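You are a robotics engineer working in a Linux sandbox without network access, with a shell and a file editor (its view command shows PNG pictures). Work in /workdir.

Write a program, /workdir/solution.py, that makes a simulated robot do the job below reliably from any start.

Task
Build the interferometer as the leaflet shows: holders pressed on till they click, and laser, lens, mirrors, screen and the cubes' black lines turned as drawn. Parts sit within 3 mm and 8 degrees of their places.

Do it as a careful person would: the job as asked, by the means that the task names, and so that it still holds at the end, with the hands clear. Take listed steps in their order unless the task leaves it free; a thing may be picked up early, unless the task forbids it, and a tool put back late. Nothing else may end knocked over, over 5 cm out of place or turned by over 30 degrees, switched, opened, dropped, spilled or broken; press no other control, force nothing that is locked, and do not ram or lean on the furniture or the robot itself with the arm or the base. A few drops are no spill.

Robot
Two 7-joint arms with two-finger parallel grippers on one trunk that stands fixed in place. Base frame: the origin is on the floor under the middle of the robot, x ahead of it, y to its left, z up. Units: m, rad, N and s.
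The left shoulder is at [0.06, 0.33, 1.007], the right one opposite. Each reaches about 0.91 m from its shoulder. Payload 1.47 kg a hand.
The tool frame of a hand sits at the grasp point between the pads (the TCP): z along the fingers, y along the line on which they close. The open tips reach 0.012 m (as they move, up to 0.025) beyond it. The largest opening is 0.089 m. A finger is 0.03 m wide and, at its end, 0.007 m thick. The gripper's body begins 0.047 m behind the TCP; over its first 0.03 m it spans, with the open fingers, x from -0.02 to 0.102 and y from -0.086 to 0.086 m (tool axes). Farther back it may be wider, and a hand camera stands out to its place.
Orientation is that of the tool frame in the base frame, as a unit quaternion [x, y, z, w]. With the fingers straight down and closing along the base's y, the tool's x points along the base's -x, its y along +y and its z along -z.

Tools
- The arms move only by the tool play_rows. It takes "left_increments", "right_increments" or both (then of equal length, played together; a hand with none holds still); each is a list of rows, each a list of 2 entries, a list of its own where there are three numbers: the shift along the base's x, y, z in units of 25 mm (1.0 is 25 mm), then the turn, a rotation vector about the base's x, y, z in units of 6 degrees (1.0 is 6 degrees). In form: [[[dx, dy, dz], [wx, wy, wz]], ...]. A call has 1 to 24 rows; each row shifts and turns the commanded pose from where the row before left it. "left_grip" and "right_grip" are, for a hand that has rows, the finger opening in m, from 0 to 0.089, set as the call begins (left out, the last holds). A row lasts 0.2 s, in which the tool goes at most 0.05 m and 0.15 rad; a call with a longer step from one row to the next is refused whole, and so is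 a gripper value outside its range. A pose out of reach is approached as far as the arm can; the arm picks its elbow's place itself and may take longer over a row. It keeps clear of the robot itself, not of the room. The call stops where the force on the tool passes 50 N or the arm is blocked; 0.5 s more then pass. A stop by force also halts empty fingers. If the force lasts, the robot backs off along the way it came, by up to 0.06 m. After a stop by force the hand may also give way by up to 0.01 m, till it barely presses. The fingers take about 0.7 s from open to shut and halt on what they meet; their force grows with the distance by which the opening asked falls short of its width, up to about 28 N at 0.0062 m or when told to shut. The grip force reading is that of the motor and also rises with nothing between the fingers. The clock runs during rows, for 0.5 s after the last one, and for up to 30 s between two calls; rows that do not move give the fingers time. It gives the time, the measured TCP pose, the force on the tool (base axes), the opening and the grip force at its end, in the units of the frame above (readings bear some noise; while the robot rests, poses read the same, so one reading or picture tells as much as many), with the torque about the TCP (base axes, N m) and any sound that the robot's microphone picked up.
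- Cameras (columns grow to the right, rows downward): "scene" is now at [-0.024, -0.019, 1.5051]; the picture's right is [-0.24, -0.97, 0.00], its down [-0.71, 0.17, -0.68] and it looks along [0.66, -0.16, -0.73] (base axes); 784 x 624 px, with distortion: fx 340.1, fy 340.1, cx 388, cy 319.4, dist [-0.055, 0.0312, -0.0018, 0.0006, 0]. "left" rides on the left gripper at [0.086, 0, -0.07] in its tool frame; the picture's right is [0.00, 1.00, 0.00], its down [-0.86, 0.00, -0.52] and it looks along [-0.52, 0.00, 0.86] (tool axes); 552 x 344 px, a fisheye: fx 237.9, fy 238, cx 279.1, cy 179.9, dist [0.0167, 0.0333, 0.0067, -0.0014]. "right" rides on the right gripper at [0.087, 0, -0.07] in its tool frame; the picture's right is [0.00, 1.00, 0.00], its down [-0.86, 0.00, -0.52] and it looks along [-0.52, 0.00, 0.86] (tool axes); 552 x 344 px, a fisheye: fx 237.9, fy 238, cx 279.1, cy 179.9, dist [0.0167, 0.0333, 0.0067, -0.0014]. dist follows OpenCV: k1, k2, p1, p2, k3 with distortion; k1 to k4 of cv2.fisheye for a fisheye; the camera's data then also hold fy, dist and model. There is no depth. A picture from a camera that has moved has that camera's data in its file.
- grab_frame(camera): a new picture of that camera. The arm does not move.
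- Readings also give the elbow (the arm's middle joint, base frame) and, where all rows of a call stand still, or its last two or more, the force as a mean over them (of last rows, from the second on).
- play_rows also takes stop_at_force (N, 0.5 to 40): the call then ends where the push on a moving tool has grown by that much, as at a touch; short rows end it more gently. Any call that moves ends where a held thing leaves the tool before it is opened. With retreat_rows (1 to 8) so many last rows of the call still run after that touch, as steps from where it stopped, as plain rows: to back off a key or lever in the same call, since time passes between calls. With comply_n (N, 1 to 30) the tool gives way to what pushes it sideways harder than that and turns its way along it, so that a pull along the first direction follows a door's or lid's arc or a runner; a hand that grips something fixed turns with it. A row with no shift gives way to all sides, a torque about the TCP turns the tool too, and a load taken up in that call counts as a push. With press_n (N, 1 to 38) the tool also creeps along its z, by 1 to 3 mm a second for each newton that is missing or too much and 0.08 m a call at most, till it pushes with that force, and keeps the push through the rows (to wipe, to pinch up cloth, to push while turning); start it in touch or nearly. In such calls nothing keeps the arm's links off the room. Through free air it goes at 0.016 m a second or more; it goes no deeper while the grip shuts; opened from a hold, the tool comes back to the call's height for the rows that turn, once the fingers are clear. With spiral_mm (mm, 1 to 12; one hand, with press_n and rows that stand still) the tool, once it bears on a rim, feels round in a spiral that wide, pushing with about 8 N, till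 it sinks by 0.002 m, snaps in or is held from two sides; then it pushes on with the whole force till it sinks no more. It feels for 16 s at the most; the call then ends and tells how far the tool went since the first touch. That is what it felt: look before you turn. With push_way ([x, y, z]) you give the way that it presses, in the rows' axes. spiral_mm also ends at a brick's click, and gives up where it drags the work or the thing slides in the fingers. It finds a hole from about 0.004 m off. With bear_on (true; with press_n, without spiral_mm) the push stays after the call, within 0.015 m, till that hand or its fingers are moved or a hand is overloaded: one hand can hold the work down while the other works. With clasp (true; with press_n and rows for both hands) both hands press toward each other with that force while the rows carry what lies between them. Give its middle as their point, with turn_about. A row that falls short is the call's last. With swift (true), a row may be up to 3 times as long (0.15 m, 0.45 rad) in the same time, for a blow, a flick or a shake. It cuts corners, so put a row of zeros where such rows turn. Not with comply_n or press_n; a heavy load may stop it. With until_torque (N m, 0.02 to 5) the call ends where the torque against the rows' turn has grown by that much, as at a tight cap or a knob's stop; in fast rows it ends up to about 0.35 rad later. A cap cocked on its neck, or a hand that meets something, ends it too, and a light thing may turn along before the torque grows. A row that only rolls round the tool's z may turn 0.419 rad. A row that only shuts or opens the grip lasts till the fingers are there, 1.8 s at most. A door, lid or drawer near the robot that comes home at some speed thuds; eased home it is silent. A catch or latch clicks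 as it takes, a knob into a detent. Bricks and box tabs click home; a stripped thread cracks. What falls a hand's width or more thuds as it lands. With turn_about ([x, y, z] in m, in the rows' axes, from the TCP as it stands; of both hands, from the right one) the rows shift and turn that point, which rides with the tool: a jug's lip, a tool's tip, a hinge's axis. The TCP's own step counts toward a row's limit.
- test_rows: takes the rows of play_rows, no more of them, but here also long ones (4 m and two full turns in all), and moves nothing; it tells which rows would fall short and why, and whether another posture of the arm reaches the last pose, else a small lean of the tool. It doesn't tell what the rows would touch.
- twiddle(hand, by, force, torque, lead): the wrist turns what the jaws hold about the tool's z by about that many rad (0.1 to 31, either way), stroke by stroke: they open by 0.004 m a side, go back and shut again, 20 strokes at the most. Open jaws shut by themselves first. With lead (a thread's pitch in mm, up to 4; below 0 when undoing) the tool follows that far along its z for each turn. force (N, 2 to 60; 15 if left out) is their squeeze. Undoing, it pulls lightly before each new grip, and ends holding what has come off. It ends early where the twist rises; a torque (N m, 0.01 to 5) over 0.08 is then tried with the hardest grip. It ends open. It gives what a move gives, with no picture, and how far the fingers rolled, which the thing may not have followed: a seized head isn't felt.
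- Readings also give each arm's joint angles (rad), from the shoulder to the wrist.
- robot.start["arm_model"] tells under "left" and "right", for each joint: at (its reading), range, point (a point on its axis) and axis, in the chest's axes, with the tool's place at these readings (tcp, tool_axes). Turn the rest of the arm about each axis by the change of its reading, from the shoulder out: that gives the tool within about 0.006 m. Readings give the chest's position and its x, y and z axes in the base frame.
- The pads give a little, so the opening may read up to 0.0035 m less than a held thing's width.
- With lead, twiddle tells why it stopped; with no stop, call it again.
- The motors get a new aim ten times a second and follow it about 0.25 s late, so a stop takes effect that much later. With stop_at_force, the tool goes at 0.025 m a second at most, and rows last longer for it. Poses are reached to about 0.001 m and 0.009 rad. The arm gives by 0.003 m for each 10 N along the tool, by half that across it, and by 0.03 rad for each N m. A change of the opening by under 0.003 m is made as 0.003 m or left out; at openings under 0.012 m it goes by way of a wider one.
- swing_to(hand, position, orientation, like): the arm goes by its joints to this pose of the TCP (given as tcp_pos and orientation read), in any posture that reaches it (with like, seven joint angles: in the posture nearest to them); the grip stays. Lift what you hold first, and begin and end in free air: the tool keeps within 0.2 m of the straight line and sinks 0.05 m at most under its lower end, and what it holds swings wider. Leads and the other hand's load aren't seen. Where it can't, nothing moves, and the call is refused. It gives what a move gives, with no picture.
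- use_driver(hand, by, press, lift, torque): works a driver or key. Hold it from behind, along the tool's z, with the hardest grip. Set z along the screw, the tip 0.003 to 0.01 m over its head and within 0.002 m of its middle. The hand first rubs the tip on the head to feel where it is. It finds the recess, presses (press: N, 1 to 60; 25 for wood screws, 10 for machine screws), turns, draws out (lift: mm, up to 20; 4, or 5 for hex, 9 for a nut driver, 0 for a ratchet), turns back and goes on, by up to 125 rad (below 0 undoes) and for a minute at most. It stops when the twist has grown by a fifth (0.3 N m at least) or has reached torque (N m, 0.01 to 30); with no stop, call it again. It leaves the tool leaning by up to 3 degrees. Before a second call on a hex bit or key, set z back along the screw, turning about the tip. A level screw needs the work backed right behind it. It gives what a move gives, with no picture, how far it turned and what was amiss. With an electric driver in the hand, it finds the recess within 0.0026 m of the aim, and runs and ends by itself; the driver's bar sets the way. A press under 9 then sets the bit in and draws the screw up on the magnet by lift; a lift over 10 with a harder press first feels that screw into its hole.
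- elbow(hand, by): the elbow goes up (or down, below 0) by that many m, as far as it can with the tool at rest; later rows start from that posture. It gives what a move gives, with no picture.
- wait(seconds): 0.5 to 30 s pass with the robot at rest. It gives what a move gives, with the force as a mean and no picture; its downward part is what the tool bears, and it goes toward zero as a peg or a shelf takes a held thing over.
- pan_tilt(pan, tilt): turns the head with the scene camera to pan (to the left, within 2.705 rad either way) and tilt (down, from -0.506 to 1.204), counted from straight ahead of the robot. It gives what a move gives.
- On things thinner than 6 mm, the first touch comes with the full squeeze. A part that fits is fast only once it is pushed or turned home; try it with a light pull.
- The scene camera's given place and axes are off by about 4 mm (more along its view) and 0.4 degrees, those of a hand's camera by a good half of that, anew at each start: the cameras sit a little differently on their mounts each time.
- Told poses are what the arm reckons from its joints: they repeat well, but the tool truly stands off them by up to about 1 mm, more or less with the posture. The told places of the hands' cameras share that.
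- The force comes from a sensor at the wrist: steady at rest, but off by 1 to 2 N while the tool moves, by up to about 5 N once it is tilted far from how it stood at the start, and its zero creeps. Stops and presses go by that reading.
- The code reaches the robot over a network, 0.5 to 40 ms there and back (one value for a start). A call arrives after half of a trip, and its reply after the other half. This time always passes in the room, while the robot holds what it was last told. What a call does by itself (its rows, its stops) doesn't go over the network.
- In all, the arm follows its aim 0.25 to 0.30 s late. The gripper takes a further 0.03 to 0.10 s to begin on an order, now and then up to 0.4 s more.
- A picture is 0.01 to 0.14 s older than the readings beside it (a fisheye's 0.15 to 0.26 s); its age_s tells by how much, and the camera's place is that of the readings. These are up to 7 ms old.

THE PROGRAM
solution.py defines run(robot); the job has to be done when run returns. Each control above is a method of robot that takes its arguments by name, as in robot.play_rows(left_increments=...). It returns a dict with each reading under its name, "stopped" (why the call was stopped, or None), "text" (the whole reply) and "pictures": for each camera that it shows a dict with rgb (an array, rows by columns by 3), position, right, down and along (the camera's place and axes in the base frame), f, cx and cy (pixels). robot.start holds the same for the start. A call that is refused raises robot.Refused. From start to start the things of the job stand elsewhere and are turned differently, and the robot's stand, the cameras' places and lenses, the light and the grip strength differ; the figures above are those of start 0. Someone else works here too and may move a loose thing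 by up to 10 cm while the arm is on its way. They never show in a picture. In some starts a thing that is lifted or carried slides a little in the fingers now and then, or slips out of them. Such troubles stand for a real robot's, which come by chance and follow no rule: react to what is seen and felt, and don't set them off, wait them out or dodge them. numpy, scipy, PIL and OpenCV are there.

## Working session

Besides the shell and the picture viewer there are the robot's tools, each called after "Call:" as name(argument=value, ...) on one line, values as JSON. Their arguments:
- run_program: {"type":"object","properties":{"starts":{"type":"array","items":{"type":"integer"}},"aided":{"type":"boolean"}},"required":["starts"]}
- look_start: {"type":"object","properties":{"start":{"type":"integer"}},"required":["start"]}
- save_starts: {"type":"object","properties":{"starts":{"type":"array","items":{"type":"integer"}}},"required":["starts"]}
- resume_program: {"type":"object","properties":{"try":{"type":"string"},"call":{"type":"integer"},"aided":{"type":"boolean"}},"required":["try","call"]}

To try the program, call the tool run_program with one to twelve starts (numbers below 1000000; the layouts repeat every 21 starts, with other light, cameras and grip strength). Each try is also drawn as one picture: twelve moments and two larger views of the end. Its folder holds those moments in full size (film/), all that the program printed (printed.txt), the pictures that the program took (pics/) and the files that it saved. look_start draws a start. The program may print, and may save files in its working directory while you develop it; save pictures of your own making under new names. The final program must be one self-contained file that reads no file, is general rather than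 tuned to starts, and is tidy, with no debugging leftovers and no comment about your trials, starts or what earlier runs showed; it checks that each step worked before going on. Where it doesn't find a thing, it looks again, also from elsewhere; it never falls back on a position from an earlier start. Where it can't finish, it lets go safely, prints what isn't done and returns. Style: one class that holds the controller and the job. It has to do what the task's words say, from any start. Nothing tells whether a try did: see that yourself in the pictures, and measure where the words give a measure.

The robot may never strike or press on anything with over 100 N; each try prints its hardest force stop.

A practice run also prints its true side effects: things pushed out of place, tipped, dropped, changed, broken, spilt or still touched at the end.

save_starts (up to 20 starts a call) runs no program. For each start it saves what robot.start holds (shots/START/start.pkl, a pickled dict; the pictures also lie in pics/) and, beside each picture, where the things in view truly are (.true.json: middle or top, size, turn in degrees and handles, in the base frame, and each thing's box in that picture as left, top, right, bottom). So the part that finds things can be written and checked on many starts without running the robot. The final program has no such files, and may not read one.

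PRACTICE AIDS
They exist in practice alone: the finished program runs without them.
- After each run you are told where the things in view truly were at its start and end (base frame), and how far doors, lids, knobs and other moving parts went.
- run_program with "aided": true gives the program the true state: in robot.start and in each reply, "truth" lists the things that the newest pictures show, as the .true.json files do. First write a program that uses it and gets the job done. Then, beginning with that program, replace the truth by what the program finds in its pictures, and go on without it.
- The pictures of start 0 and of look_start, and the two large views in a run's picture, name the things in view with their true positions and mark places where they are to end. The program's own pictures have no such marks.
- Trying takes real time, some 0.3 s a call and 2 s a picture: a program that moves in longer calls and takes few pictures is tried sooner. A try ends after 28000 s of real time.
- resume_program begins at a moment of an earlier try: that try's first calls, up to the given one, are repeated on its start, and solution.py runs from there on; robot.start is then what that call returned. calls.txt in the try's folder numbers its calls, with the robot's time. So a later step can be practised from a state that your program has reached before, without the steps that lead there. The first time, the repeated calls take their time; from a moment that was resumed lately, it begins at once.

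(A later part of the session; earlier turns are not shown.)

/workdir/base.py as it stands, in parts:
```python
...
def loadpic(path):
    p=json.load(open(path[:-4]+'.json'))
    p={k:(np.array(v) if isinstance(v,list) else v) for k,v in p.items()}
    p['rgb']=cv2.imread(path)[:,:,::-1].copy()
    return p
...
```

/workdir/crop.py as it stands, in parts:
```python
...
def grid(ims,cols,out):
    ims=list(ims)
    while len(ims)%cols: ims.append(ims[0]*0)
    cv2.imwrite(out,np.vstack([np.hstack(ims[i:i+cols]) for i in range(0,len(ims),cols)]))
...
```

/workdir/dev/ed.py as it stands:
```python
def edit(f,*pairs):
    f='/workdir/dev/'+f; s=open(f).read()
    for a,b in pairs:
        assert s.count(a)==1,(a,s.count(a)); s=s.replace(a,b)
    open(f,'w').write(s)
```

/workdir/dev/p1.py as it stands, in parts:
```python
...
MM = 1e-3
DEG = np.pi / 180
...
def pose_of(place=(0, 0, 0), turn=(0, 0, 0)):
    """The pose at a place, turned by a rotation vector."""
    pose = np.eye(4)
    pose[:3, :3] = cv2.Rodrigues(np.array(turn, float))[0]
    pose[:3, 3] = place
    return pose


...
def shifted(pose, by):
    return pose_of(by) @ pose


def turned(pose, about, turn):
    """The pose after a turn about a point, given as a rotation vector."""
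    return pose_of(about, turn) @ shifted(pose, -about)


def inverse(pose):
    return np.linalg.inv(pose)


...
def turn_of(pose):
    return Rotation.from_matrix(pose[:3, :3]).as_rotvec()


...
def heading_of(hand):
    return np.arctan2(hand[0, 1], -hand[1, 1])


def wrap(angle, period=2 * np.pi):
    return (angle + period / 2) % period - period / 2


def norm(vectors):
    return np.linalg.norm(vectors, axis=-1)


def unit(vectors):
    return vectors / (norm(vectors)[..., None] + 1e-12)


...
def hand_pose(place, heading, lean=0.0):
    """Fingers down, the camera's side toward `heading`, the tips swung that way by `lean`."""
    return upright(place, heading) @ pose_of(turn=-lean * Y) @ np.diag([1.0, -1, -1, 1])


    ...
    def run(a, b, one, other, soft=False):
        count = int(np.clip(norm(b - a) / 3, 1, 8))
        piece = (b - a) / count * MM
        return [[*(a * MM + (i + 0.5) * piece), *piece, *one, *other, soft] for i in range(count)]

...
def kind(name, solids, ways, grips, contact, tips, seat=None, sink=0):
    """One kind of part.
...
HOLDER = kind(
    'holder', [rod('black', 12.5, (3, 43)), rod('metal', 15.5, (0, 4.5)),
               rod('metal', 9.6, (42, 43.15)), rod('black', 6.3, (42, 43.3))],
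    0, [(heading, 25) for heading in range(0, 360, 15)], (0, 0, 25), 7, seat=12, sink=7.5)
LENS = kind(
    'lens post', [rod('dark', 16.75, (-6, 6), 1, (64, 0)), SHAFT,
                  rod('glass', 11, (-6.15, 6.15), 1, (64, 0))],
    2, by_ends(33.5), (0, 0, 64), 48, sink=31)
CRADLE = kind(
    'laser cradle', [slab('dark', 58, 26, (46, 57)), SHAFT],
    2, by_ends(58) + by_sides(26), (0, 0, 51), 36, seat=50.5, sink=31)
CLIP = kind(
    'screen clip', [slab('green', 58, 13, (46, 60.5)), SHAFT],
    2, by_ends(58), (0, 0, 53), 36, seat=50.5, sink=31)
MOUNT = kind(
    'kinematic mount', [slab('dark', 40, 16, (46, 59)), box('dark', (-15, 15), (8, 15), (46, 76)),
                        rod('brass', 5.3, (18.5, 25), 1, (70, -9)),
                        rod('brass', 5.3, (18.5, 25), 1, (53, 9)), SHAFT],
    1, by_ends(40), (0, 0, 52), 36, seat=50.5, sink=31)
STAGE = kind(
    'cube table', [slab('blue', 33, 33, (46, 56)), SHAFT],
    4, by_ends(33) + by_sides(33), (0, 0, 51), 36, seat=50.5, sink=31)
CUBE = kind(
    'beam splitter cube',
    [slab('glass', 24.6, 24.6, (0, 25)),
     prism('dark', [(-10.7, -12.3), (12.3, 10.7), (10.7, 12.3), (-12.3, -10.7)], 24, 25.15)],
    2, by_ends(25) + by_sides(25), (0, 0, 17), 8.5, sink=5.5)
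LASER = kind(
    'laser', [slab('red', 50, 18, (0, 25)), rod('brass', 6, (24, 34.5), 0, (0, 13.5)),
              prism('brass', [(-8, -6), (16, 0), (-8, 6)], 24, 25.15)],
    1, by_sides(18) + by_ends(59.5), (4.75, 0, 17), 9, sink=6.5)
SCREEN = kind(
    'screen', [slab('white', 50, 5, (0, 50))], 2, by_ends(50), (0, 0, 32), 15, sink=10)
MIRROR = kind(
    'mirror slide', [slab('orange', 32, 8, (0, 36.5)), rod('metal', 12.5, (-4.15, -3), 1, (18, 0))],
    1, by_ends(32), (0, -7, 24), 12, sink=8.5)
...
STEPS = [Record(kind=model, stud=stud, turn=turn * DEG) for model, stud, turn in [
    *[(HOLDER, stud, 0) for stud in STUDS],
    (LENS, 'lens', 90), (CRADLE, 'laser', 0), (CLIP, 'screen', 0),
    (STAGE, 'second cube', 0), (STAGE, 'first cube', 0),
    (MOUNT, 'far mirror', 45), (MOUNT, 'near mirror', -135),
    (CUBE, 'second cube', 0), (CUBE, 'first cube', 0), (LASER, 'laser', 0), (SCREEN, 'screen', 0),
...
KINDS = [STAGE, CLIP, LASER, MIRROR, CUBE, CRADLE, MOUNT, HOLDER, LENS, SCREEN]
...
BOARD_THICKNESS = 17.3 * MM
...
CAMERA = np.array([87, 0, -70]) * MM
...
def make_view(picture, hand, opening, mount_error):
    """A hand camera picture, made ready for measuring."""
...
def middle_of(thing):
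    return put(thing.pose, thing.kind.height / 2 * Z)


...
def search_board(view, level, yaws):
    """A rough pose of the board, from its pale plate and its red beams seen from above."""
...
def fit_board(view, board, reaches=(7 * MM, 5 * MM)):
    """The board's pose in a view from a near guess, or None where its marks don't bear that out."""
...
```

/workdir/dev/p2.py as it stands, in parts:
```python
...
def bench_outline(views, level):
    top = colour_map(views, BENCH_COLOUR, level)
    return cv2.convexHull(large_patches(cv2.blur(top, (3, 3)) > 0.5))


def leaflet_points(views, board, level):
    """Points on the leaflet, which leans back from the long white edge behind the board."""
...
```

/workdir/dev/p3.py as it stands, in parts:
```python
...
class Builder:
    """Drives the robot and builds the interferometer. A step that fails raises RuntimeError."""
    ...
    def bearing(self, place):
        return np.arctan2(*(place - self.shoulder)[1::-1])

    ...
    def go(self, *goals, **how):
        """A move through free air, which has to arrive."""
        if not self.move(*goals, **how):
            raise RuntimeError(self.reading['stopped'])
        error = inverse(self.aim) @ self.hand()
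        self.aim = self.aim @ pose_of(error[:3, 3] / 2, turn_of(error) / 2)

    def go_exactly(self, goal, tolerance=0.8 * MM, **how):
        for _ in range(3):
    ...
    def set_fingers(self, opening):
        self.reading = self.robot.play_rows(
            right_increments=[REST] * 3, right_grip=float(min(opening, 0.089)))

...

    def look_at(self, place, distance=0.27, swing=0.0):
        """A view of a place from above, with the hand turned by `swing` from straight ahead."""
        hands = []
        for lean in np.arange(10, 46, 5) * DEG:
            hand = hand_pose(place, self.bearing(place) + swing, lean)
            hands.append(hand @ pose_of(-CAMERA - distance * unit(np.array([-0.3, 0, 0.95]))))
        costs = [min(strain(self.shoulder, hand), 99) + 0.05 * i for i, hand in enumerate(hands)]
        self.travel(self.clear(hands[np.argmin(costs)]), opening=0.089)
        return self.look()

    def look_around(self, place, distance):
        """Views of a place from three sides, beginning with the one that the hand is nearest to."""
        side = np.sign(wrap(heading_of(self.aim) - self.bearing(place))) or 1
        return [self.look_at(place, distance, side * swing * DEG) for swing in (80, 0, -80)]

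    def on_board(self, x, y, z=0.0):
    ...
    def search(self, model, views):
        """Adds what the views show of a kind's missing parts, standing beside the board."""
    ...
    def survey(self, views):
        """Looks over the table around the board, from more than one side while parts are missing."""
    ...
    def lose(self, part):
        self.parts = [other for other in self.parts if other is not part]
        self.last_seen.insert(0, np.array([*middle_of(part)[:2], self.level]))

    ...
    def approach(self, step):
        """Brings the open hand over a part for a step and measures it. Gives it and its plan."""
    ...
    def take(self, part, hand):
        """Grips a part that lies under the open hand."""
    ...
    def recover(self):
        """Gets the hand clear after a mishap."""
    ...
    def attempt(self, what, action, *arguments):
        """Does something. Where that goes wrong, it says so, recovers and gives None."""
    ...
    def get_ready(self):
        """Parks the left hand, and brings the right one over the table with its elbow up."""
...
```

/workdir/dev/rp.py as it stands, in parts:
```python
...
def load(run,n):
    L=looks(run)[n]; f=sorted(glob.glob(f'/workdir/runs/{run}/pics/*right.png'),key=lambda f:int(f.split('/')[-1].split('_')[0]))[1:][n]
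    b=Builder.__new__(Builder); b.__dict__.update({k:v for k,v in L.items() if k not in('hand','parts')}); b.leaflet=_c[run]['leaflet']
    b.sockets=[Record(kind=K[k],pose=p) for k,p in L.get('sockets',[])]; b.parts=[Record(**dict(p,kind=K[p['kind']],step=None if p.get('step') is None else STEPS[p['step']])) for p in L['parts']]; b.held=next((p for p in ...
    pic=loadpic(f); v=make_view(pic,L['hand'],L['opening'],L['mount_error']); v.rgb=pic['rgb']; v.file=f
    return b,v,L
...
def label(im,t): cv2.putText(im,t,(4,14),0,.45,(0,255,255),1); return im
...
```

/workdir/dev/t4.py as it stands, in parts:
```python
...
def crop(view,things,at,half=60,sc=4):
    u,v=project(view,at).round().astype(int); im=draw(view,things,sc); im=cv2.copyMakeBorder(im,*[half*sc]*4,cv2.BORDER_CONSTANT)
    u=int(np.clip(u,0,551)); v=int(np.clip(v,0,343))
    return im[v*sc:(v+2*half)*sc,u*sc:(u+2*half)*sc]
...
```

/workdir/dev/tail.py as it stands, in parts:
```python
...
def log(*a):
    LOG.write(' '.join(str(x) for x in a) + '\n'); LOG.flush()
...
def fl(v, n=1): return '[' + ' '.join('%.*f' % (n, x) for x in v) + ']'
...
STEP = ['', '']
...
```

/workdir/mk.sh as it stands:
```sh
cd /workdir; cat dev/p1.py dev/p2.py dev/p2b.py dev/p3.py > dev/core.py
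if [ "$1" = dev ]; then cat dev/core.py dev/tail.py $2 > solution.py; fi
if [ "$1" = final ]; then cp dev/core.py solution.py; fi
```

View /workdir/v/a.png

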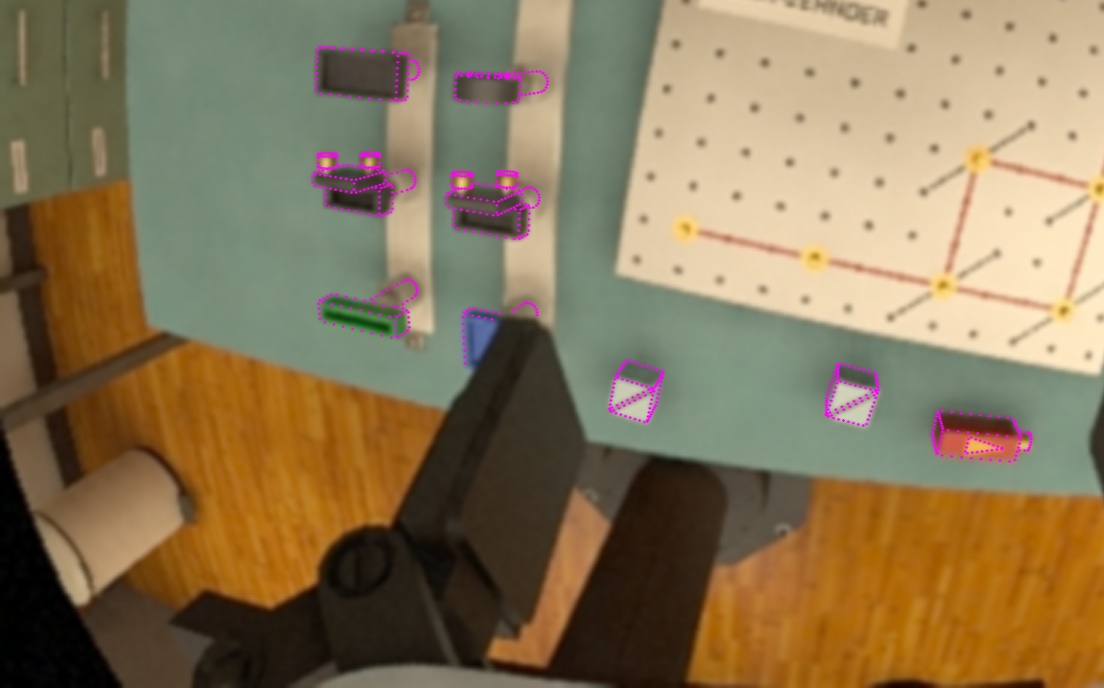

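```bash
cd /workdir/dev && cp -r /workdir/dev /tmp/dev_bak_012 && mkdir -p old012 && cp p1.py p2.py p2b.py p3.py old012/ && python3 - <<'E'
from ed import edit
edit('p3.py',
('''    def look_at(self, place, distance=0.27, swing=0.0):
        """A view of a place from above, with the hand turned by `swing` from straight ahead."""
        hands = []
        for lean in np.arange(10, 46, 5) * DEG:
            hand = hand_pose(place, self.bearing(place) + swing, lean)
            hands.append(hand @ pose_of(-CAMERA - distance * unit(np.array([-0.3, 0, 0.95]))))
''','''    def look_at(self, place, distance=0.27, swing=0.0, slant=False):
        """A view of a place from above or aslant, with the hand turned by `swing` from ahead."""
        hands, sight = [], unit(np.array([-0.6, 0, 0.8] if slant else [-0.3, 0, 0.95]))
        for lean in np.arange(0 if slant else 10, 46, 5) * DEG:
            hand = hand_pose(place, self.bearing(place) + swing, lean)
            hands.append(hand @ pose_of(-CAMERA - distance * sight))
'''),
('''    def look_around(self, place, distance):
        """Views of a place from three sides, beginning with the one that the hand is nearest to."""
        side = np.sign(wrap(heading_of(self.aim) - self.bearing(place))) or 1
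        return [self.look_at(place, distance, side * swing * DEG) for swing in (80, 0, -80)]
''','''    def look_around(self, place, distance, slant=False):
        """Views of a place from three sides, beginning with the one that the hand is nearest to."""
        side = np.sign(wrap(heading_of(self.aim) - self.bearing(place))) or 1
        return [self.look_at(place, distance, side * swing * DEG, slant) for swing in (115, 0, -115)]
'''),
('''        error = inverse(self.aim) @ self.hand()
        self.aim = self.aim @ pose_of(error[:3, 3] / 2, turn_of(error) / 2)
''','''        error = inverse(self.aim) @ self.hand()
        share = 0.5 if norm(error[:3, 3]) < 2.5 * MM else 0.9
        self.aim = self.aim @ pose_of(share * error[:3, 3], share * turn_of(error))
'''))
E
cat > h_drop.py <<'E'

NAMES={'laser module':LASER,'beam splitter cube':CUBE,'mirror slide':MIRROR,'viewing screen':SCREEN,'screen clip':CLIP,'cube table':STAGE,'laser cradle':CRADLE,'lens post':LENS,'kinematic mount':MOUNT,'click-on post holder':HOLDER}
def drop(b, rng):
    part = b.held
    a, c = rng.uniform(0, 2 * np.pi, 2)
    up = shifted(b.aim, 0.06 * Z)
    end = shifted(up, rng.uniform(0.01, 0.04) * Z + rng.uniform(0, 0.02) * np.array([np.cos(c), np.sin(c), 0]))
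    end = turned(end, end[:3, 3], rng.uniform(5, 25) * DEG * np.array([np.cos(a), np.sin(a), 0]))
    b.go(up, end, stride=0.03)
    b.set_fingers(b.width + 0.02)
    part.pose = b.hand() @ b.grip; b.held = None; b.lose(part)
    log('DROP', fl(b.last_seen[0] / MM, 0))
def harness(b):
    rng = np.random.default_rng(int(b.robot.start['pictures']['right']['f'] * 1e4))
    b.get_ready()
    views = next(filter(None, (b.attempt('the board', b.calibrate) for _ in range(4))), None)
    b.survey(views)
    fallen = []
    for step in STEPS[7:]:
        log('==', step.kind.name + '@' + step.stud); STEP[0] = step.kind.name + '@' + step.stud
        try:
            b.missing = lambda model: 0
            part, plan = b.approach(step); b.take(part, plan.hand); drop(b, rng)
            STEP[1] = 'wide'; place = b.last_seen[0]
            b.look_around(place, 0.27)
            known = [middle_of(p) for p in b.parts if p.kind is step.kind] + [c for k, c in fallen if k is step.kind]
            T = [t for t in b.robot.truth if NAMES.get(t['name']) is step.kind and all(norm(t['centre'] - c) > 0.015 for c in known)]
            if not T or T[0]['centre'][2] < 0.7: log('DROP gone'); continue
            t = T[0]; c = np.array(t['centre']); log('DROP true', t['centre'], t['yaw'], t['tilt']); fallen.append((step.kind, c))
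            c = c + rng.normal(0, 0.005, 3)
            STEP[1] = 'close'; b.look_around(c, 0.2, True)
            STEP[1] = 'top'; b.look_at(c, 0.18)
        except RuntimeError as e:
            log('!!', STEP, e); b.recover()
            if b.held: b.set_fingers(0.08); b.lose(b.held); b.held = None
E
cd .. && sh mk.sh dev dev/h_drop.py && python3 -c "import solution"; rm -f log.txt
```

```text
(no output)
```

Call:
run_program(starts=[1,2,3,4,6,7,8,10], aided=true)

```text
start 1: the program crashed; ended at 502 s after 284 calls; force stops 0; side effects: mz cube0 on the floor; picture: runs/013_start1/film.png
truly, at the start (base frame, m): breadboard middle [0.734, -0.159, 0.752], turned -93.0 degrees; laser cradle middle [0.707, 0.138, 0.773], turned -84.0 degrees; lens post middle [0.717, 0.048, 0.785], turned -84.0 degrees; cube table middle [0.573, 0.033, 0.773], turned -84.0 degrees; kinematic mount middle [0.655, 0.042, 0.783], turned -84.0 degrees; kinematic mount middle [0.646, 0.131, 0.783], turned -84.0 degrees; cube table middle [0.788, 0.055, 0.773], turned -84.0 degrees; screen clip middle [0.564, 0.123, 0.775], turned -84.0 degrees; laser module middle [0.569, -0.284, 0.752], turned -95.0 degrees; beam splitter cube middle [0.551, -0.099, 0.752], turned -56.0 degrees; mirror slide middle [0.646, -0.529, 0.763], turned -84.0 degrees; beam splitter cube middle [0.569, -0.211, 0.752], turned -94.0 degrees; mirror slide middle [0.711, -0.522, 0.763], turned -84.0 degrees; viewing screen middle [0.776, -0.516, 0.77], turned -84.0 degrees; click-on post holder middle [0.628, -0.373, 0.761], turned -111.0 degrees; click-on post holder middle [0.688, -0.363, 0.761], turned -84.0 degrees
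truly, at the end (base frame, m): breadboard middle [0.734, -0.159, 0.752], turned -93.0 degrees; laser cradle middle [0.615, 0.221, 0.75], turned 77.0 degrees; lens post middle [0.616, 0.084, 0.746], turned -91.0 degrees; cube table middle [0.504, 0.108, 0.752], turned 156.0 degrees; kinematic mount middle [0.668, 0.148, 0.753], turned 174.0 degrees; kinematic mount middle [0.764, 0.377, 0.756], turned -82.0 degrees; cube table middle [0.772, 0.006, 0.752], turned 20.0 degrees; screen clip middle [0.562, 0.151, 0.749], turned -80.0 degrees; laser module middle [0.537, -0.256, 0.749], turned 73.0 degrees; beam splitter cube middle [0.154, -1.141, 0.012], turned 50.0 degrees; mirror slide middle [0.703, -0.637, 0.744], turned 32.0 degrees; beam splitter cube middle [0.534, -0.213, 0.752], turned -145.0 degrees; mirror slide middle [0.655, -0.573, 0.747], turned -161.0 degrees; viewing screen middle [0.825, -0.603, 0.742], turned 148.0 degrees; click-on post holder middle [0.628, -0.373, 0.761], turned -111.0 degrees; click-on post holder middle [0.688, -0.363, 0.761], turned -84.0 degrees
Traceback (most recent call last):
  File "solution.py", line 1583, in run
    pickle.dump(dict(looks=LOOKS, leaflet=b.leaflet), open('looks.pkl', 'wb'))
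    ~~~~~~~~~~~^^^^^^^^^^^^^^^^^^^^^^^^^^^^^^^^^^^^^^^^^^^^^^^^^^^^^^^^^^^^^^^
AttributeError: Can't get local object 'harness.<locals>.<lambda>'

start 2: the program crashed; ended at 462 s after 248 calls; force stops 0; side effects: none; picture: runs/013_start2/film.png
truly, at the start (base frame, m): breadboard middle [0.705, -0.244, 0.752], turned -90.0 degrees; laser cradle middle [0.752, 0.04, 0.773], turned -94.0 degrees; lens post middle [0.746, -0.05, 0.785], turned -94.0 degrees; cube table middle [0.602, -0.04, 0.773], turned -94.0 degrees; kinematic mount middle [0.684, -0.046, 0.783], turned -94.0 degrees; kinematic mount middle [0.691, 0.044, 0.783], turned -94.0 degrees; cube table middle [0.818, -0.055, 0.773], turned -94.0 degrees; screen clip middle [0.609, 0.05, 0.775], turned -94.0 degrees; laser module middle [0.542, -0.328, 0.752], turned -86.0 degrees; beam splitter cube middle [0.551, -0.14, 0.752], turned -93.0 degrees; mirror slide middle [0.577, -0.606, 0.763], turned -94.0 degrees; beam splitter cube middle [0.544, -0.187, 0.752], turned -94.0 degrees; mirror slide middle [0.642, -0.611, 0.763], turned -94.0 degrees; viewing screen middle [0.707, -0.616, 0.77], turned -94.0 degrees; click-on post holder middle [0.574, -0.443, 0.761], turned -84.0 degrees; click-on post holder middle [0.633, -0.439, 0.761], turned -78.0 degrees
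truly, at the end (base frame, m): breadboard middle [0.705, -0.244, 0.752], turned -90.0 degrees; laser cradle middle [0.795, 0.05, 0.75], turned -136.0 degrees; lens post middle [0.766, -0.072, 0.754], turned 113.0 degrees; cube table middle [0.652, 0.004, 0.753], turned -153.0 degrees; kinematic mount middle [0.684, -0.049, 0.783], turned -116.0 degrees; kinematic mount middle [0.748, 0.078, 0.758], turned -125.0 degrees; cube table middle [0.819, -0.014, 0.752], turned 45.0 degrees; screen clip middle [0.594, 0.136, 0.746], turned 96.0 degrees; laser module middle [0.6, -0.347, 0.766], turned 35.0 degrees; beam splitter cube middle [0.568, -0.157, 0.752], turned -95.0 degrees; mirror slide middle [0.629, -0.554, 0.747], turned 64.0 degrees; beam splitter cube middle [0.544, -0.187, 0.752], turned -94.0 degrees; mirror slide middle [0.571, -0.687, 0.744], turned 136.0 degrees; viewing screen middle [0.679, -0.558, 0.746], turned 130.0 degrees; click-on post holder middle [0.574, -0.443, 0.761], turned -84.0 degrees; click-on post holder middle [0.633, -0.439, 0.761], turned -78.0 degrees
Traceback (most recent call last):
  File "solution.py", line 1583, in run
    pickle.dump(dict(looks=LOOKS, leaflet=b.leaflet), open('looks.pkl', 'wb'))
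    ~~~~~~~~~~~^^^^^^^^^^^^^^^^^^^^^^^^^^^^^^^^^^^^^^^^^^^^^^^^^^^^^^^^^^^^^^^
AttributeError: Can't get local object 'harness.<locals>.<lambda>'

start 3: the program crashed; ended at 497 s after 282 calls; force stops 0; side effects: mz cube0 on the floor; picture: runs/013_start3/film.png
truly, at the start (base frame, m): breadboard middle [0.742, -0.148, 0.752], turned -86.0 degrees; laser cradle middle [0.71, 0.162, 0.773], turned -85.0 degrees; lens post middle [0.718, 0.072, 0.785], turned -85.0 degrees; cube table middle [0.575, 0.059, 0.773], turned -85.0 degrees; kinematic mount middle [0.657, 0.066, 0.783], turned -85.0 degrees; kinematic mount middle [0.649, 0.156, 0.783], turned -85.0 degrees; cube table middle [0.79, 0.078, 0.773], turned -85.0 degrees; screen clip middle [0.567, 0.149, 0.775], turned -85.0 degrees; laser module middle [0.598, -0.237, 0.752], turned -93.0 degrees; beam splitter cube middle [0.583, -0.073, 0.752], turned -120.0 degrees; mirror slide middle [0.641, -0.504, 0.763], turned -85.0 degrees; beam splitter cube middle [0.565, -0.134, 0.752], turned -71.0 degrees; mirror slide middle [0.705, -0.499, 0.763], turned -85.0 degrees; viewing screen middle [0.77, -0.493, 0.77], turned -85.0 degrees; click-on post holder middle [0.564, -0.336, 0.761], turned -63.0 degrees; click-on post holder middle [0.631, -0.359, 0.761], turned -52.0 degrees
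truly, at the end (base frame, m): breadboard middle [0.742, -0.148, 0.752], turned -86.0 degrees; laser cradle middle [0.824, 0.269, 0.75], turned -18.0 degrees; lens post middle [0.625, 0.017, 0.746], turned 108.0 degrees; cube table middle [0.501, 0.1, 0.768], turned -37.0 degrees; kinematic mount middle [0.676, 0.019, 0.759], turned 7.0 degrees; kinematic mount middle [0.813, 0.254, 0.759], turned 57.0 degrees; cube table middle [0.772, 0.037, 0.754], turned 4.0 degrees; screen clip middle [0.53, 0.199, 0.746], turned 130.0 degrees; laser module middle [0.6, -0.213, 0.752], turned 122.0 degrees; beam splitter cube middle [0.067, -0.92, 0.012], turned -176.0 degrees; mirror slide middle [0.657, -0.662, 0.756], turned -86.0 degrees; beam splitter cube middle [0.673, -0.219, 0.769], turned 5.0 degrees; mirror slide middle [0.725, -0.637, 0.758], turned -79.0 degrees; viewing screen middle [0.867, -0.506, 0.742], turned -68.0 degrees; click-on post holder middle [0.564, -0.336, 0.761], turned -63.0 degrees; click-on post holder middle [0.631, -0.359, 0.761], turned -52.0 degrees
Traceback (most recent call last):
  File "solution.py", line 1583, in run
    pickle.dump(dict(looks=LOOKS, leaflet=b.leaflet), open('looks.pkl', 'wb'))
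    ~~~~~~~~~~~^^^^^^^^^^^^^^^^^^^^^^^^^^^^^^^^^^^^^^^^^^^^^^^^^^^^^^^^^^^^^^^
AttributeError: Can't get local object 'harness.<locals>.<lambda>'

start 4: the program crashed; ended at 500 s after 274 calls; force stops 0; side effects: none; picture: runs/013_start4/film.png
truly, at the start (base frame, m): breadboard middle [0.743, -0.281, 0.752], turned -94.0 degrees; laser cradle middle [0.736, 0.042, 0.773], turned -93.0 degrees; lens post middle [0.73, -0.048, 0.785], turned -93.0 degrees; cube table middle [0.587, -0.04, 0.773], turned -93.0 degrees; kinematic mount middle [0.668, -0.045, 0.783], turned -93.0 degrees; kinematic mount middle [0.674, 0.045, 0.783], turned -93.0 degrees; cube table middle [0.802, -0.053, 0.773], turned -93.0 degrees; screen clip middle [0.592, 0.05, 0.775], turned -93.0 degrees; laser module middle [0.592, -0.377, 0.752], turned -94.0 degrees; beam splitter cube middle [0.593, -0.249, 0.752], turned -118.0 degrees; mirror slide middle [0.568, -0.607, 0.763], turned -93.0 degrees; beam splitter cube middle [0.544, -0.322, 0.752], turned -74.0 degrees; mirror slide middle [0.633, -0.61, 0.763], turned -93.0 degrees; viewing screen middle [0.698, -0.614, 0.77], turned -93.0 degrees; click-on post holder middle [0.543, -0.47, 0.761], turned -99.0 degrees; click-on post holder middle [0.61, -0.462, 0.761], turned -97.0 degrees
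truly, at the end (base frame, m): breadboard middle [0.743, -0.281, 0.752], turned -94.0 degrees; laser cradle middle [0.802, 0.221, 0.75], turned 63.0 degrees; lens post middle [0.653, -0.11, 0.746], turned 107.0 degrees; cube table middle [0.608, -0.067, 0.754], turned -41.0 degrees; kinematic mount middle [0.636, -0.081, 0.757], turned 24.0 degrees; kinematic mount middle [0.697, 0.076, 0.757], turned -158.0 degrees; cube table middle [0.876, -0.071, 0.752], turned 175.0 degrees; screen clip middle [0.606, -0.019, 0.751], turned 5.0 degrees; laser module middle [0.559, -0.39, 0.771], turned -179.0 degrees; beam splitter cube middle [0.499, -0.197, 0.752], turned -108.0 degrees; mirror slide middle [0.49, -0.653, 0.744], turned 85.0 degrees; beam splitter cube middle [0.594, -0.254, 0.752], turned -80.0 degrees; mirror slide middle [0.681, -0.633, 0.754], turned -92.0 degrees; viewing screen middle [0.675, -0.707, 0.742], turned 129.0 degrees; click-on post holder middle [0.543, -0.47, 0.761], turned -99.0 degrees; click-on post holder middle [0.61, -0.462, 0.761], turned -97.0 degrees
Traceback (most recent call last):
  File "solution.py", line 1583, in run
    pickle.dump(dict(looks=LOOKS, leaflet=b.leaflet), open('looks.pkl', 'wb'))
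    ~~~~~~~~~~~^^^^^^^^^^^^^^^^^^^^^^^^^^^^^^^^^^^^^^^^^^^^^^^^^^^^^^^^^^^^^^^
AttributeError: Can't get local object 'harness.<locals>.<lambda>'

start 6: the program crashed; ended at 512 s after 278 calls; force stops 0; side effects: mz cube0 on the floor; picture: runs/013_start6/film.png
truly, at the start (base frame, m): breadboard middle [0.727, -0.193, 0.752], turned -88.0 degrees; laser cradle middle [0.714, 0.111, 0.773], turned -88.0 degrees; lens post middle [0.717, 0.021, 0.785], turned -88.0 degrees; cube table middle [0.573, 0.016, 0.773], turned -88.0 degrees; kinematic mount middle [0.655, 0.019, 0.783], turned -88.0 degrees; kinematic mount middle [0.652, 0.109, 0.783], turned -88.0 degrees; cube table middle [0.789, 0.024, 0.773], turned -88.0 degrees; screen clip middle [0.57, 0.106, 0.775], turned -88.0 degrees; laser module middle [0.538, -0.262, 0.752], turned -108.0 degrees; beam splitter cube middle [0.543, -0.111, 0.752], turned -106.0 degrees; mirror slide middle [0.61, -0.55, 0.763], turned -88.0 degrees; beam splitter cube middle [0.541, -0.18, 0.752], turned -58.0 degrees; mirror slide middle [0.675, -0.548, 0.763], turned -88.0 degrees; viewing screen middle [0.74, -0.545, 0.77], turned -88.0 degrees; click-on post holder middle [0.597, -0.382, 0.761], turned -88.0 degrees; click-on post holder middle [0.657, -0.406, 0.761], turned -93.0 degrees
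truly, at the end (base frame, m): breadboard middle [0.727, -0.193, 0.752], turned -88.0 degrees; laser cradle middle [0.752, 0.203, 0.75], turned -128.0 degrees; lens post middle [0.618, -0.033, 0.746], turned 112.0 degrees; cube table middle [0.542, -0.058, 0.768], turned 51.0 degrees; kinematic mount middle [0.658, -0.004, 0.76], turned 82.0 degrees; kinematic mount middle [0.657, 0.169, 0.75], turned -95.0 degrees; cube table middle [0.811, 0.005, 0.754], turned -16.0 degrees; screen clip middle [0.6, 0.053, 0.773], turned 76.0 degrees; laser module middle [0.531, -0.304, 0.749], turned -175.0 degrees; beam splitter cube middle [0.262, -0.194, 0.012], turned 175.0 degrees; mirror slide middle [0.67, -0.701, 0.744], turned -79.0 degrees; beam splitter cube middle [0.636, -0.2, 0.769], turned 154.0 degrees; mirror slide middle [0.631, -0.604, 0.744], turned -173.0 degrees; viewing screen middle [0.791, -0.547, 0.744], turned -90.0 degrees; click-on post holder middle [0.597, -0.382, 0.761], turned -88.0 degrees; click-on post holder middle [0.657, -0.406, 0.761], turned -93.0 degrees
Traceback (most recent call last):
  File "solution.py", line 1583, in run
    pickle.dump(dict(looks=LOOKS, leaflet=b.leaflet), open('looks.pkl', 'wb'))
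    ~~~~~~~~~~~^^^^^^^^^^^^^^^^^^^^^^^^^^^^^^^^^^^^^^^^^^^^^^^^^^^^^^^^^^^^^^^
AttributeError: Can't get local object 'harness.<locals>.<lambda>'

start 7: the program crashed; ended at 452 s after 249 calls; force stops 0; side effects: mz table0 on the floor; mz cube0 on the floor; mz cube1 broken; picture: runs/013_start7/film.png
truly, at the start (base frame, m): breadboard middle [0.746, -0.167, 0.752], turned -96.0 degrees; laser cradle middle [0.708, 0.13, 0.773], turned -85.0 degrees; lens post middle [0.716, 0.04, 0.785], turned -85.0 degrees; cube table middle [0.573, 0.026, 0.773], turned -85.0 degrees; kinematic mount middle [0.655, 0.034, 0.783], turned -85.0 degrees; kinematic mount middle [0.646, 0.124, 0.783], turned -85.0 degrees; cube table middle [0.788, 0.047, 0.773], turned -85.0 degrees; screen clip middle [0.565, 0.116, 0.775], turned -85.0 degrees; laser module middle [0.564, -0.291, 0.752], turned -84.0 degrees; beam splitter cube middle [0.558, -0.078, 0.752], turned -65.0 degrees; mirror slide middle [0.641, -0.537, 0.763], turned -85.0 degrees; beam splitter cube middle [0.568, -0.183, 0.752], turned -84.0 degrees; mirror slide middle [0.706, -0.531, 0.763], turned -85.0 degrees; viewing screen middle [0.77, -0.524, 0.77], turned -85.0 degrees; click-on post holder middle [0.57, -0.381, 0.761], turned -103.0 degrees; click-on post holder middle [0.64, -0.396, 0.761], turned -63.0 degrees
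truly, at the end (base frame, m): breadboard middle [0.746, -0.167, 0.752], turned -96.0 degrees; laser cradle middle [0.673, 0.257, 0.75], turned 132.0 degrees; lens post middle [0.695, 0.04, 0.799], turned -134.0 degrees; cube table middle [0.053, 0.73, 0.012], turned -109.0 degrees; kinematic mount middle [0.654, 0.037, 0.783], turned -73.0 degrees; kinematic mount middle [0.702, 0.091, 0.75], turned 101.0 degrees; cube table middle [0.884, 0.039, 0.752], turned 149.0 degrees; screen clip middle [0.566, 0.162, 0.746], turned -62.0 degrees; laser module middle [0.551, -0.286, 0.753], turned -59.0 degrees; beam splitter cube middle [0.622, -1.561, 0.012], turned -73.0 degrees; mirror slide middle [0.623, -0.451, 0.748], turned 155.0 degrees; beam splitter cube middle [7.821, -5.234, -59.991], turned -62.0 degrees; mirror slide middle [0.596, -0.481, 0.744], turned -95.0 degrees; viewing screen middle [0.775, -0.59, 0.742], turned 3.0 degrees; click-on post holder middle [0.57, -0.381, 0.761], turned -103.0 degrees; click-on post holder middle [0.64, -0.396, 0.761], turned -63.0 degrees
Traceback (most recent call last):
  File "solution.py", line 1583, in run
    pickle.dump(dict(looks=LOOKS, leaflet=b.leaflet), open('looks.pkl', 'wb'))
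    ~~~~~~~~~~~^^^^^^^^^^^^^^^^^^^^^^^^^^^^^^^^^^^^^^^^^^^^^^^^^^^^^^^^^^^^^^^
AttributeError: Can't get local object 'harness.<locals>.<lambda>'

start 8: the program crashed; ended at 508 s after 277 calls; force stops 0; side effects: mz cube0 on the floor; picture: runs/013_start8/film.png
truly, at the start (base frame, m): breadboard middle [0.741, -0.235, 0.752], turned -86.0 degrees; laser cradle middle [0.719, 0.075, 0.773], turned -89.0 degrees; lens post middle [0.72, -0.015, 0.785], turned -89.0 degrees; cube table middle [0.576, -0.017, 0.773], turned -89.0 degrees; kinematic mount middle [0.658, -0.016, 0.783], turned -89.0 degrees; kinematic mount middle [0.657, 0.074, 0.783], turned -89.0 degrees; cube table middle [0.792, -0.014, 0.773], turned -89.0 degrees; screen clip middle [0.575, 0.073, 0.775], turned -89.0 degrees; laser module middle [0.549, -0.317, 0.752], turned -69.0 degrees; beam splitter cube middle [0.557, -0.102, 0.752], turned -109.0 degrees; mirror slide middle [0.599, -0.584, 0.763], turned -89.0 degrees; beam splitter cube middle [0.572, -0.248, 0.752], turned -80.0 degrees; mirror slide middle [0.664, -0.583, 0.763], turned -89.0 degrees; viewing screen middle [0.729, -0.582, 0.77], turned -89.0 degrees; click-on post holder middle [0.562, -0.441, 0.761], turned -118.0 degrees; click-on post holder middle [0.633, -0.429, 0.761], turned -103.0 degrees
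truly, at the end (base frame, m): breadboard middle [0.741, -0.235, 0.752], turned -86.0 degrees; laser cradle middle [0.829, 0.185, 0.75], turned -94.0 degrees; lens post middle [0.67, -0.001, 0.754], turned -97.0 degrees; cube table middle [0.538, 0.016, 0.752], turned 5.0 degrees; kinematic mount middle [0.699, -0.054, 0.756], turned -85.0 degrees; kinematic mount middle [0.655, 0.057, 0.757], turned 3.0 degrees; cube table middle [0.823, -0.063, 0.752], turned 23.0 degrees; screen clip middle [0.511, 0.089, 0.748], turned -173.0 degrees; laser module middle [0.543, -0.324, 0.752], turned 80.0 degrees; beam splitter cube middle [0.517, -0.085, 0.012], turned -113.0 degrees; mirror slide middle [0.576, -0.664, 0.756], turned -106.0 degrees; beam splitter cube middle [0.579, -0.264, 0.752], turned 23.0 degrees; mirror slide middle [0.701, -0.782, 0.756], turned -79.0 degrees; viewing screen middle [0.822, -0.566, 0.742], turned 89.0 degrees; click-on post holder middle [0.562, -0.441, 0.761], turned -118.0 degrees; click-on post holder middle [0.633, -0.429, 0.761], turned -103.0 degrees
Traceback (most recent call last):
  File "solution.py", line 1583, in run
    pickle.dump(dict(looks=LOOKS, leaflet=b.leaflet), open('looks.pkl', 'wb'))
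    ~~~~~~~~~~~^^^^^^^^^^^^^^^^^^^^^^^^^^^^^^^^^^^^^^^^^^^^^^^^^^^^^^^^^^^^^^^
AttributeError: Can't get local object 'harness.<locals>.<lambda>'

start 10: the program crashed; ended at 533 s after 293 calls; force stops 0; side effects: none; picture: runs/013_start10/film.png
truly, at the start (base frame, m): breadboard middle [0.694, -0.273, 0.752], turned -96.0 degrees; laser cradle middle [0.733, 0.033, 0.773], turned -94.0 degrees; lens post middle [0.726, -0.057, 0.785], turned -94.0 degrees; cube table middle [0.582, -0.046, 0.773], turned -94.0 degrees; kinematic mount middle [0.664, -0.052, 0.783], turned -94.0 degrees; kinematic mount middle [0.671, 0.037, 0.783], turned -94.0 degrees; cube table middle [0.798, -0.062, 0.773], turned -94.0 degrees; screen clip middle [0.589, 0.044, 0.775], turned -94.0 degrees; laser module middle [0.507, -0.359, 0.752], turned -75.0 degrees; beam splitter cube middle [0.529, -0.178, 0.752], turned -90.0 degrees; mirror slide middle [0.554, -0.613, 0.763], turned -94.0 degrees; beam splitter cube middle [0.536, -0.261, 0.752], turned -84.0 degrees; mirror slide middle [0.619, -0.618, 0.763], turned -94.0 degrees; viewing screen middle [0.684, -0.622, 0.77], turned -94.0 degrees; click-on post holder middle [0.542, -0.479, 0.761], turned -89.0 degrees; click-on post holder middle [0.6, -0.457, 0.761], turned -99.0 degrees
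truly, at the end (base frame, m): breadboard middle [0.694, -0.273, 0.752], turned -96.0 degrees; laser cradle middle [0.792, 0.023, 0.752], turned -72.0 degrees; lens post middle [0.757, -0.029, 0.75], turned 35.0 degrees; cube table middle [0.55, 0.038, 0.753], turned 170.0 degrees; kinematic mount middle [0.676, -0.002, 0.762], turned 173.0 degrees; kinematic mount middle [0.596, 0.188, 0.75], turned -178.0 degrees; cube table middle [0.883, -0.066, 0.752], turned 52.0 degrees; screen clip middle [0.586, 0.02, 0.751], turned -135.0 degrees; laser module middle [0.483, -0.354, 0.749], turned -157.0 degrees; beam splitter cube middle [0.493, -0.211, 0.752], turned -24.0 degrees; mirror slide middle [0.582, -0.492, 0.744], turned 72.0 degrees; beam splitter cube middle [0.595, -0.235, 0.769], turned 2.0 degrees; mirror slide middle [0.533, -0.706, 0.758], turned -139.0 degrees; viewing screen middle [0.674, -0.74, 0.742], turned 115.0 degrees; click-on post holder middle [0.542, -0.479, 0.761], turned -89.0 degrees; click-on post holder middle [0.6, -0.457, 0.761], turned -99.0 degrees
Traceback (most recent call last):
  File "solution.py", line 1583, in run
    pickle.dump(dict(looks=LOOKS, leaflet=b.leaflet), open('looks.pkl', 'wb'))
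    ~~~~~~~~~~~^^^^^^^^^^^^^^^^^^^^^^^^^^^^^^^^^^^^^^^^^^^^^^^^^^^^^^^^^^^^^^^
AttributeError: Can't get local object 'harness.<locals>.<lambda>'
```

```bash
cd /workdir; ls runs/013_start1 runs/013_start1/pics | head -14; grep -c THUD runs/013_*/log.txt runs/012_*/log.txt | tr '\n' ' '; ls -l --time-style=full-iso runs/013_*/log.txt | awk '{print $7,$9}'; cat runs/013_start1/pics/*right.json | head -c 700; echo; grep -h "DROP true" runs/013_start2/log.txt | head -3
```

```text
runs/013_start1:
calls.txt
film
film.png
log.txt
looks.pkl
pics
printed.txt
solution.py

runs/013_start1/pics:
000_left.json
000_left.png
000_right.json
runs/013_start1/log.txt:2 runs/013_start10/log.txt:5 runs/013_start2/log.txt:2 runs/013_start3/log.txt:6 runs/013_start4/log.txt:3 runs/013_start6/log.txt:3 runs/013_start7/log.txt:3 runs/013_start8/log.txt:2 runs/012_start26/log.txt:0 runs/012_start33/log.txt:0 runs/012_start34/log.txt:0 runs/012_start35/log.txt:0 21:09:23.244436347 runs/013_start1/log.txt
21:10:11.576438114 runs/013_start10/log.txt
21:08:41.948434838 runs/013_start2/log.txt
21:09:04.316435655 runs/013_start3/log.txt
21:09:50.756437353 runs/013_start4/log.txt
21:09:31.792436659 runs/013_start6/log.txt
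21:08:48.736435086 runs/013_start7/log.txt
21:09:49.452437305 runs/013_start8/log.txt
{"position": [0.3759, -0.4261, 1.158], "right": [0.0023, 1.0, 0.0005], "down": [0.8563, -0.0022, 0.5165], "along": [0.5165, -0.0008, -0.8563], "f": 237.9, "cx": 279.1, "cy": 179.9, "fy": 238.0, "dist": [0.0167, 0.0333, 0.0067, -0.0014], "model": "fisheye", "age_s": 0.219}{"position": [0.7171, -0.2698, 1.1462], "right": [-0.0003, -1.0, 0.0042], "down": [-0.9805, 0.0011, 0.1965], "along": [-0.1965, -0.0041, -0.9805], "f": 237.9, "cx": 279.1, "cy": 179.9, "fy": 238.0, "dist": [0.0167, 0.0333, 0.0067, -0.0014], "model": "fisheye", "age_s": 0.21}{"position": [0.6681, -0.2408, 0.9923], "right": [-0.9764, 0.2164, 0.0058], "down": [0.1883, 0.8357, 0.5159], "along": [0.1068, 0.5047, -0.8566], "f": 23
DROP true [0.767, -0.07, 0.754] 118.0 86
DROP true [0.776, 0.051, 0.753] -146.0 76
DROP true [0.594, 0.136, 0.746] 96.0 90
```

```bash
cd /workdir && mkdir -p data && for r in runs/013_*; do cp -r $r data/; rm -rf data/$(basename $r)/film; done; du -sh data; cat > dev/ds.py <<'E'
# rebuilds the drop data set from logs and pictures
from rp import *
import re
def build(run):
    d=f'/workdir/data/{run}'; files=sorted(glob.glob(d+'/pics/*right.png'),key=lambda f:int(f.split('/')[-1].split('_')[0]))[1:]
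    s=int(run.split('start')[1]); st=pickle.load(open(f'/workdir/shots/{s}/start.pkl','rb'))
    b=Builder(Record(start=st)); p=st['pictures']['right']
    def cam(p):
        T=pose_of(p['position']); T[:3,:3]=Rotation.from_matrix(np.c_[p['right'],p['down'],p['along']]).as_matrix(); return T
    M=inverse(b.hand())@cam(p); views=[]; drops=[]; cur=None; survey=[]
    for l in open(d+'/log.txt'):
        nums=lambda s:[float(x) for x in re.findall(r'-?\d+\.?\d*',s)]
        if m:=re.search(r' w(\d+\.\d)',l): w=float(m[1])*MM
        if m:=re.search(r'look (\d+)',l):
            f=files[int(m[1])]; v=(f,cam(loadpic(f))@inverse(M),w); views.append(v)
            if cur is not None: cur.append(v)
        if l.startswith('    mount'):
            n=np.array(nums(l)); err=pose_of(n[:3]*MM,n[3:6]*DEG); board=pose_of(n[6:9]*MM,n[9:12]*DEG); survey=views[-5:-1]; cur=survey
        if l.startswith('=='): kindname=l[3:].split('@')[0]; cur=None
        if l.startswith('DROP ['): cur=[]; drops.append(dict(kind=kindname,place=np.array(nums(l))*MM,views=cur,true=None))
        if l.startswith('DROP true'): drops[-1]['true']=nums(l)
    b.mount_error=err; b.board=board; b.level=board[2,3]-BOARD_THICKNESS
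    V=[mk(v,err) for v in survey]
    for v in V[-1:]:
        top=board[2,3]; B=fit_board(v,board)
        if B is None: B=fit_board(v,search_board(v,top,np.arange(-130,-50,2.5)*DEG),(9*MM,7*MM,5*MM))
        if B is not None: b.board=B
    b.bench=bench_outline(V,b.level); b.leaflet=leaflet_points(V,b.board,b.level)
    for model in KINDS: b.search(model,V)
    return dict(run=run,start=s,err=err,board=b.board,level=b.level,bench=b.bench,leaflet=b.leaflet,parts=[(p.kind.name,p.pose) for p in b.parts],drops=drops,survey=survey)
def mk(v,err):
    pic=loadpic(v[0]); r=make_view(pic,v[1],v[2],err); r.rgb=pic['rgb']; return r
def dataset(s): return pickle.load(open(f'/workdir/data/ds{s}.pkl','rb'))
STARTS=[1,2,3,4,6,7,8,10]
if __name__=='__main__':
    for s in sys.argv[1:]:
        D=build(f'013_start{s}'); pickle.dump(D,open(f'/workdir/data/ds{s}.pkl','wb')); print(s,len(D['parts']),[(d['kind'][:5],d['true'] and int(d['true'][4])) for d in D['drops']])
E
cd dev; export OMP_NUM_THREADS=1 OPENBLAS_NUM_THREADS=1; (python3 ds.py 1 2 3 4 & python3 ds.py 6 7 8 10; wait); grep -h '!!' ../runs/013_*/log.txt
```

```text
244M	data
6 20 [('lens ', 91), ('laser', 82), ('scree', 85), ('cube ', 83), ('cube ', 180), ('kinem', 72), ('kinem', 90), ('beam ', None), ('beam ', None), ('laser', 90), ('scree', 94), ('mirro', 90), ('mirro', 90)]
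7 20 [('lens ', 44), ('laser', 82), ('scree', 90), ('cube ', 77), ('cube ', None), ('kinem', 72), ('beam ', None), ('beam ', None), ('laser', 0), ('scree', 90), ('mirro', 90), ('mirro', 103)]
8 20 [('lens ', 85), ('laser', 82), ('scree', 88), ('cube ', 77), ('cube ', 77), ('kinem', 73), ('kinem', 90), ('beam ', None), ('beam ', None), ('laser', 180), ('scree', 90), ('mirro', 90), ('mirro', 90)]
10 20 [('lens ', 96), ('laser', 78), ('scree', 92), ('cube ', 77), ('cube ', 79), ('kinem', 72), ('kinem', 86), ('beam ', 90), ('beam ', 180), ('laser', 90), ('scree', 90), ('mirro', 0), ('mirro', 90)]
1 20 [('lens ', 91), ('laser', 82), ('scree', 85), ('cube ', 77), ('cube ', 77), ('kinem', 90), ('kinem', 67), ('beam ', None), ('beam ', None), ('laser', 90), ('scree', 90), ('mirro', 82), ('mirro', 90)]
2 20 [('lens ', 86), ('laser', 76), ('scree', 90), ('cube ', 75), ('kinem', 79), ('beam ', 90), ('laser', 90), ('scree', 87), ('mirro', 90), ('mirro', 81)]
3 20 [('lens ', 91), ('laser', 82), ('scree', 90), ('cube ', 84), ('cube ', 180), ('kinem', 90), ('kinem', 92), ('beam ', None), ('beam ', None), ('laser', 180), ('scree', 90), ('mirro', 0), ('mirro', 90)]
4 20 [('lens ', 91), ('laser', 82), ('scree', 98), ('cube ', 77), ('cube ', 84), ('kinem', 73), ('kinem', 73), ('beam ', 90), ('laser', 90), ('scree', 90), ('mirro', 108), ('mirro', 90)]
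!! ['cube table@second cube', 'take'] stopped in row 5 (right hand): the held thing left the tool; the commanded pose is now the measured one
!! ['kinematic mount@near mirror', 'take'] stopped in row 4 (right hand): the held thing left the tool; the commanded pose is now the measured one
!! ['beam splitter cube@first cube', 'take'] the fingers met something
!! ['beam splitter cube@first cube', 'approach'] it is not where it was
!! ['kinematic mount@near mirror', 'approach'] it is not where it was
```

```bash
cd /workdir/dev && cat > t31.py <<'E'
from ds import *
ims=[]
for s,idx in [(2,[0,1,3,4]),(6,[2,3]),(7,[0,11]),(4,[9,10]),(10,[1,5])]:
    D=dataset(s)
    for i in idx:
        d=D['drops'][i]; v=mk(d['views'][4],D['err'])
        ims.append(label(crop(v,np.array(d['true'][:3]),.075,330),'%d:%d %s %d'%(s,i,d['kind'],d['true'][4])))
grid(ims,4)
E
python3 t31.py
```

```text
(no output)
```

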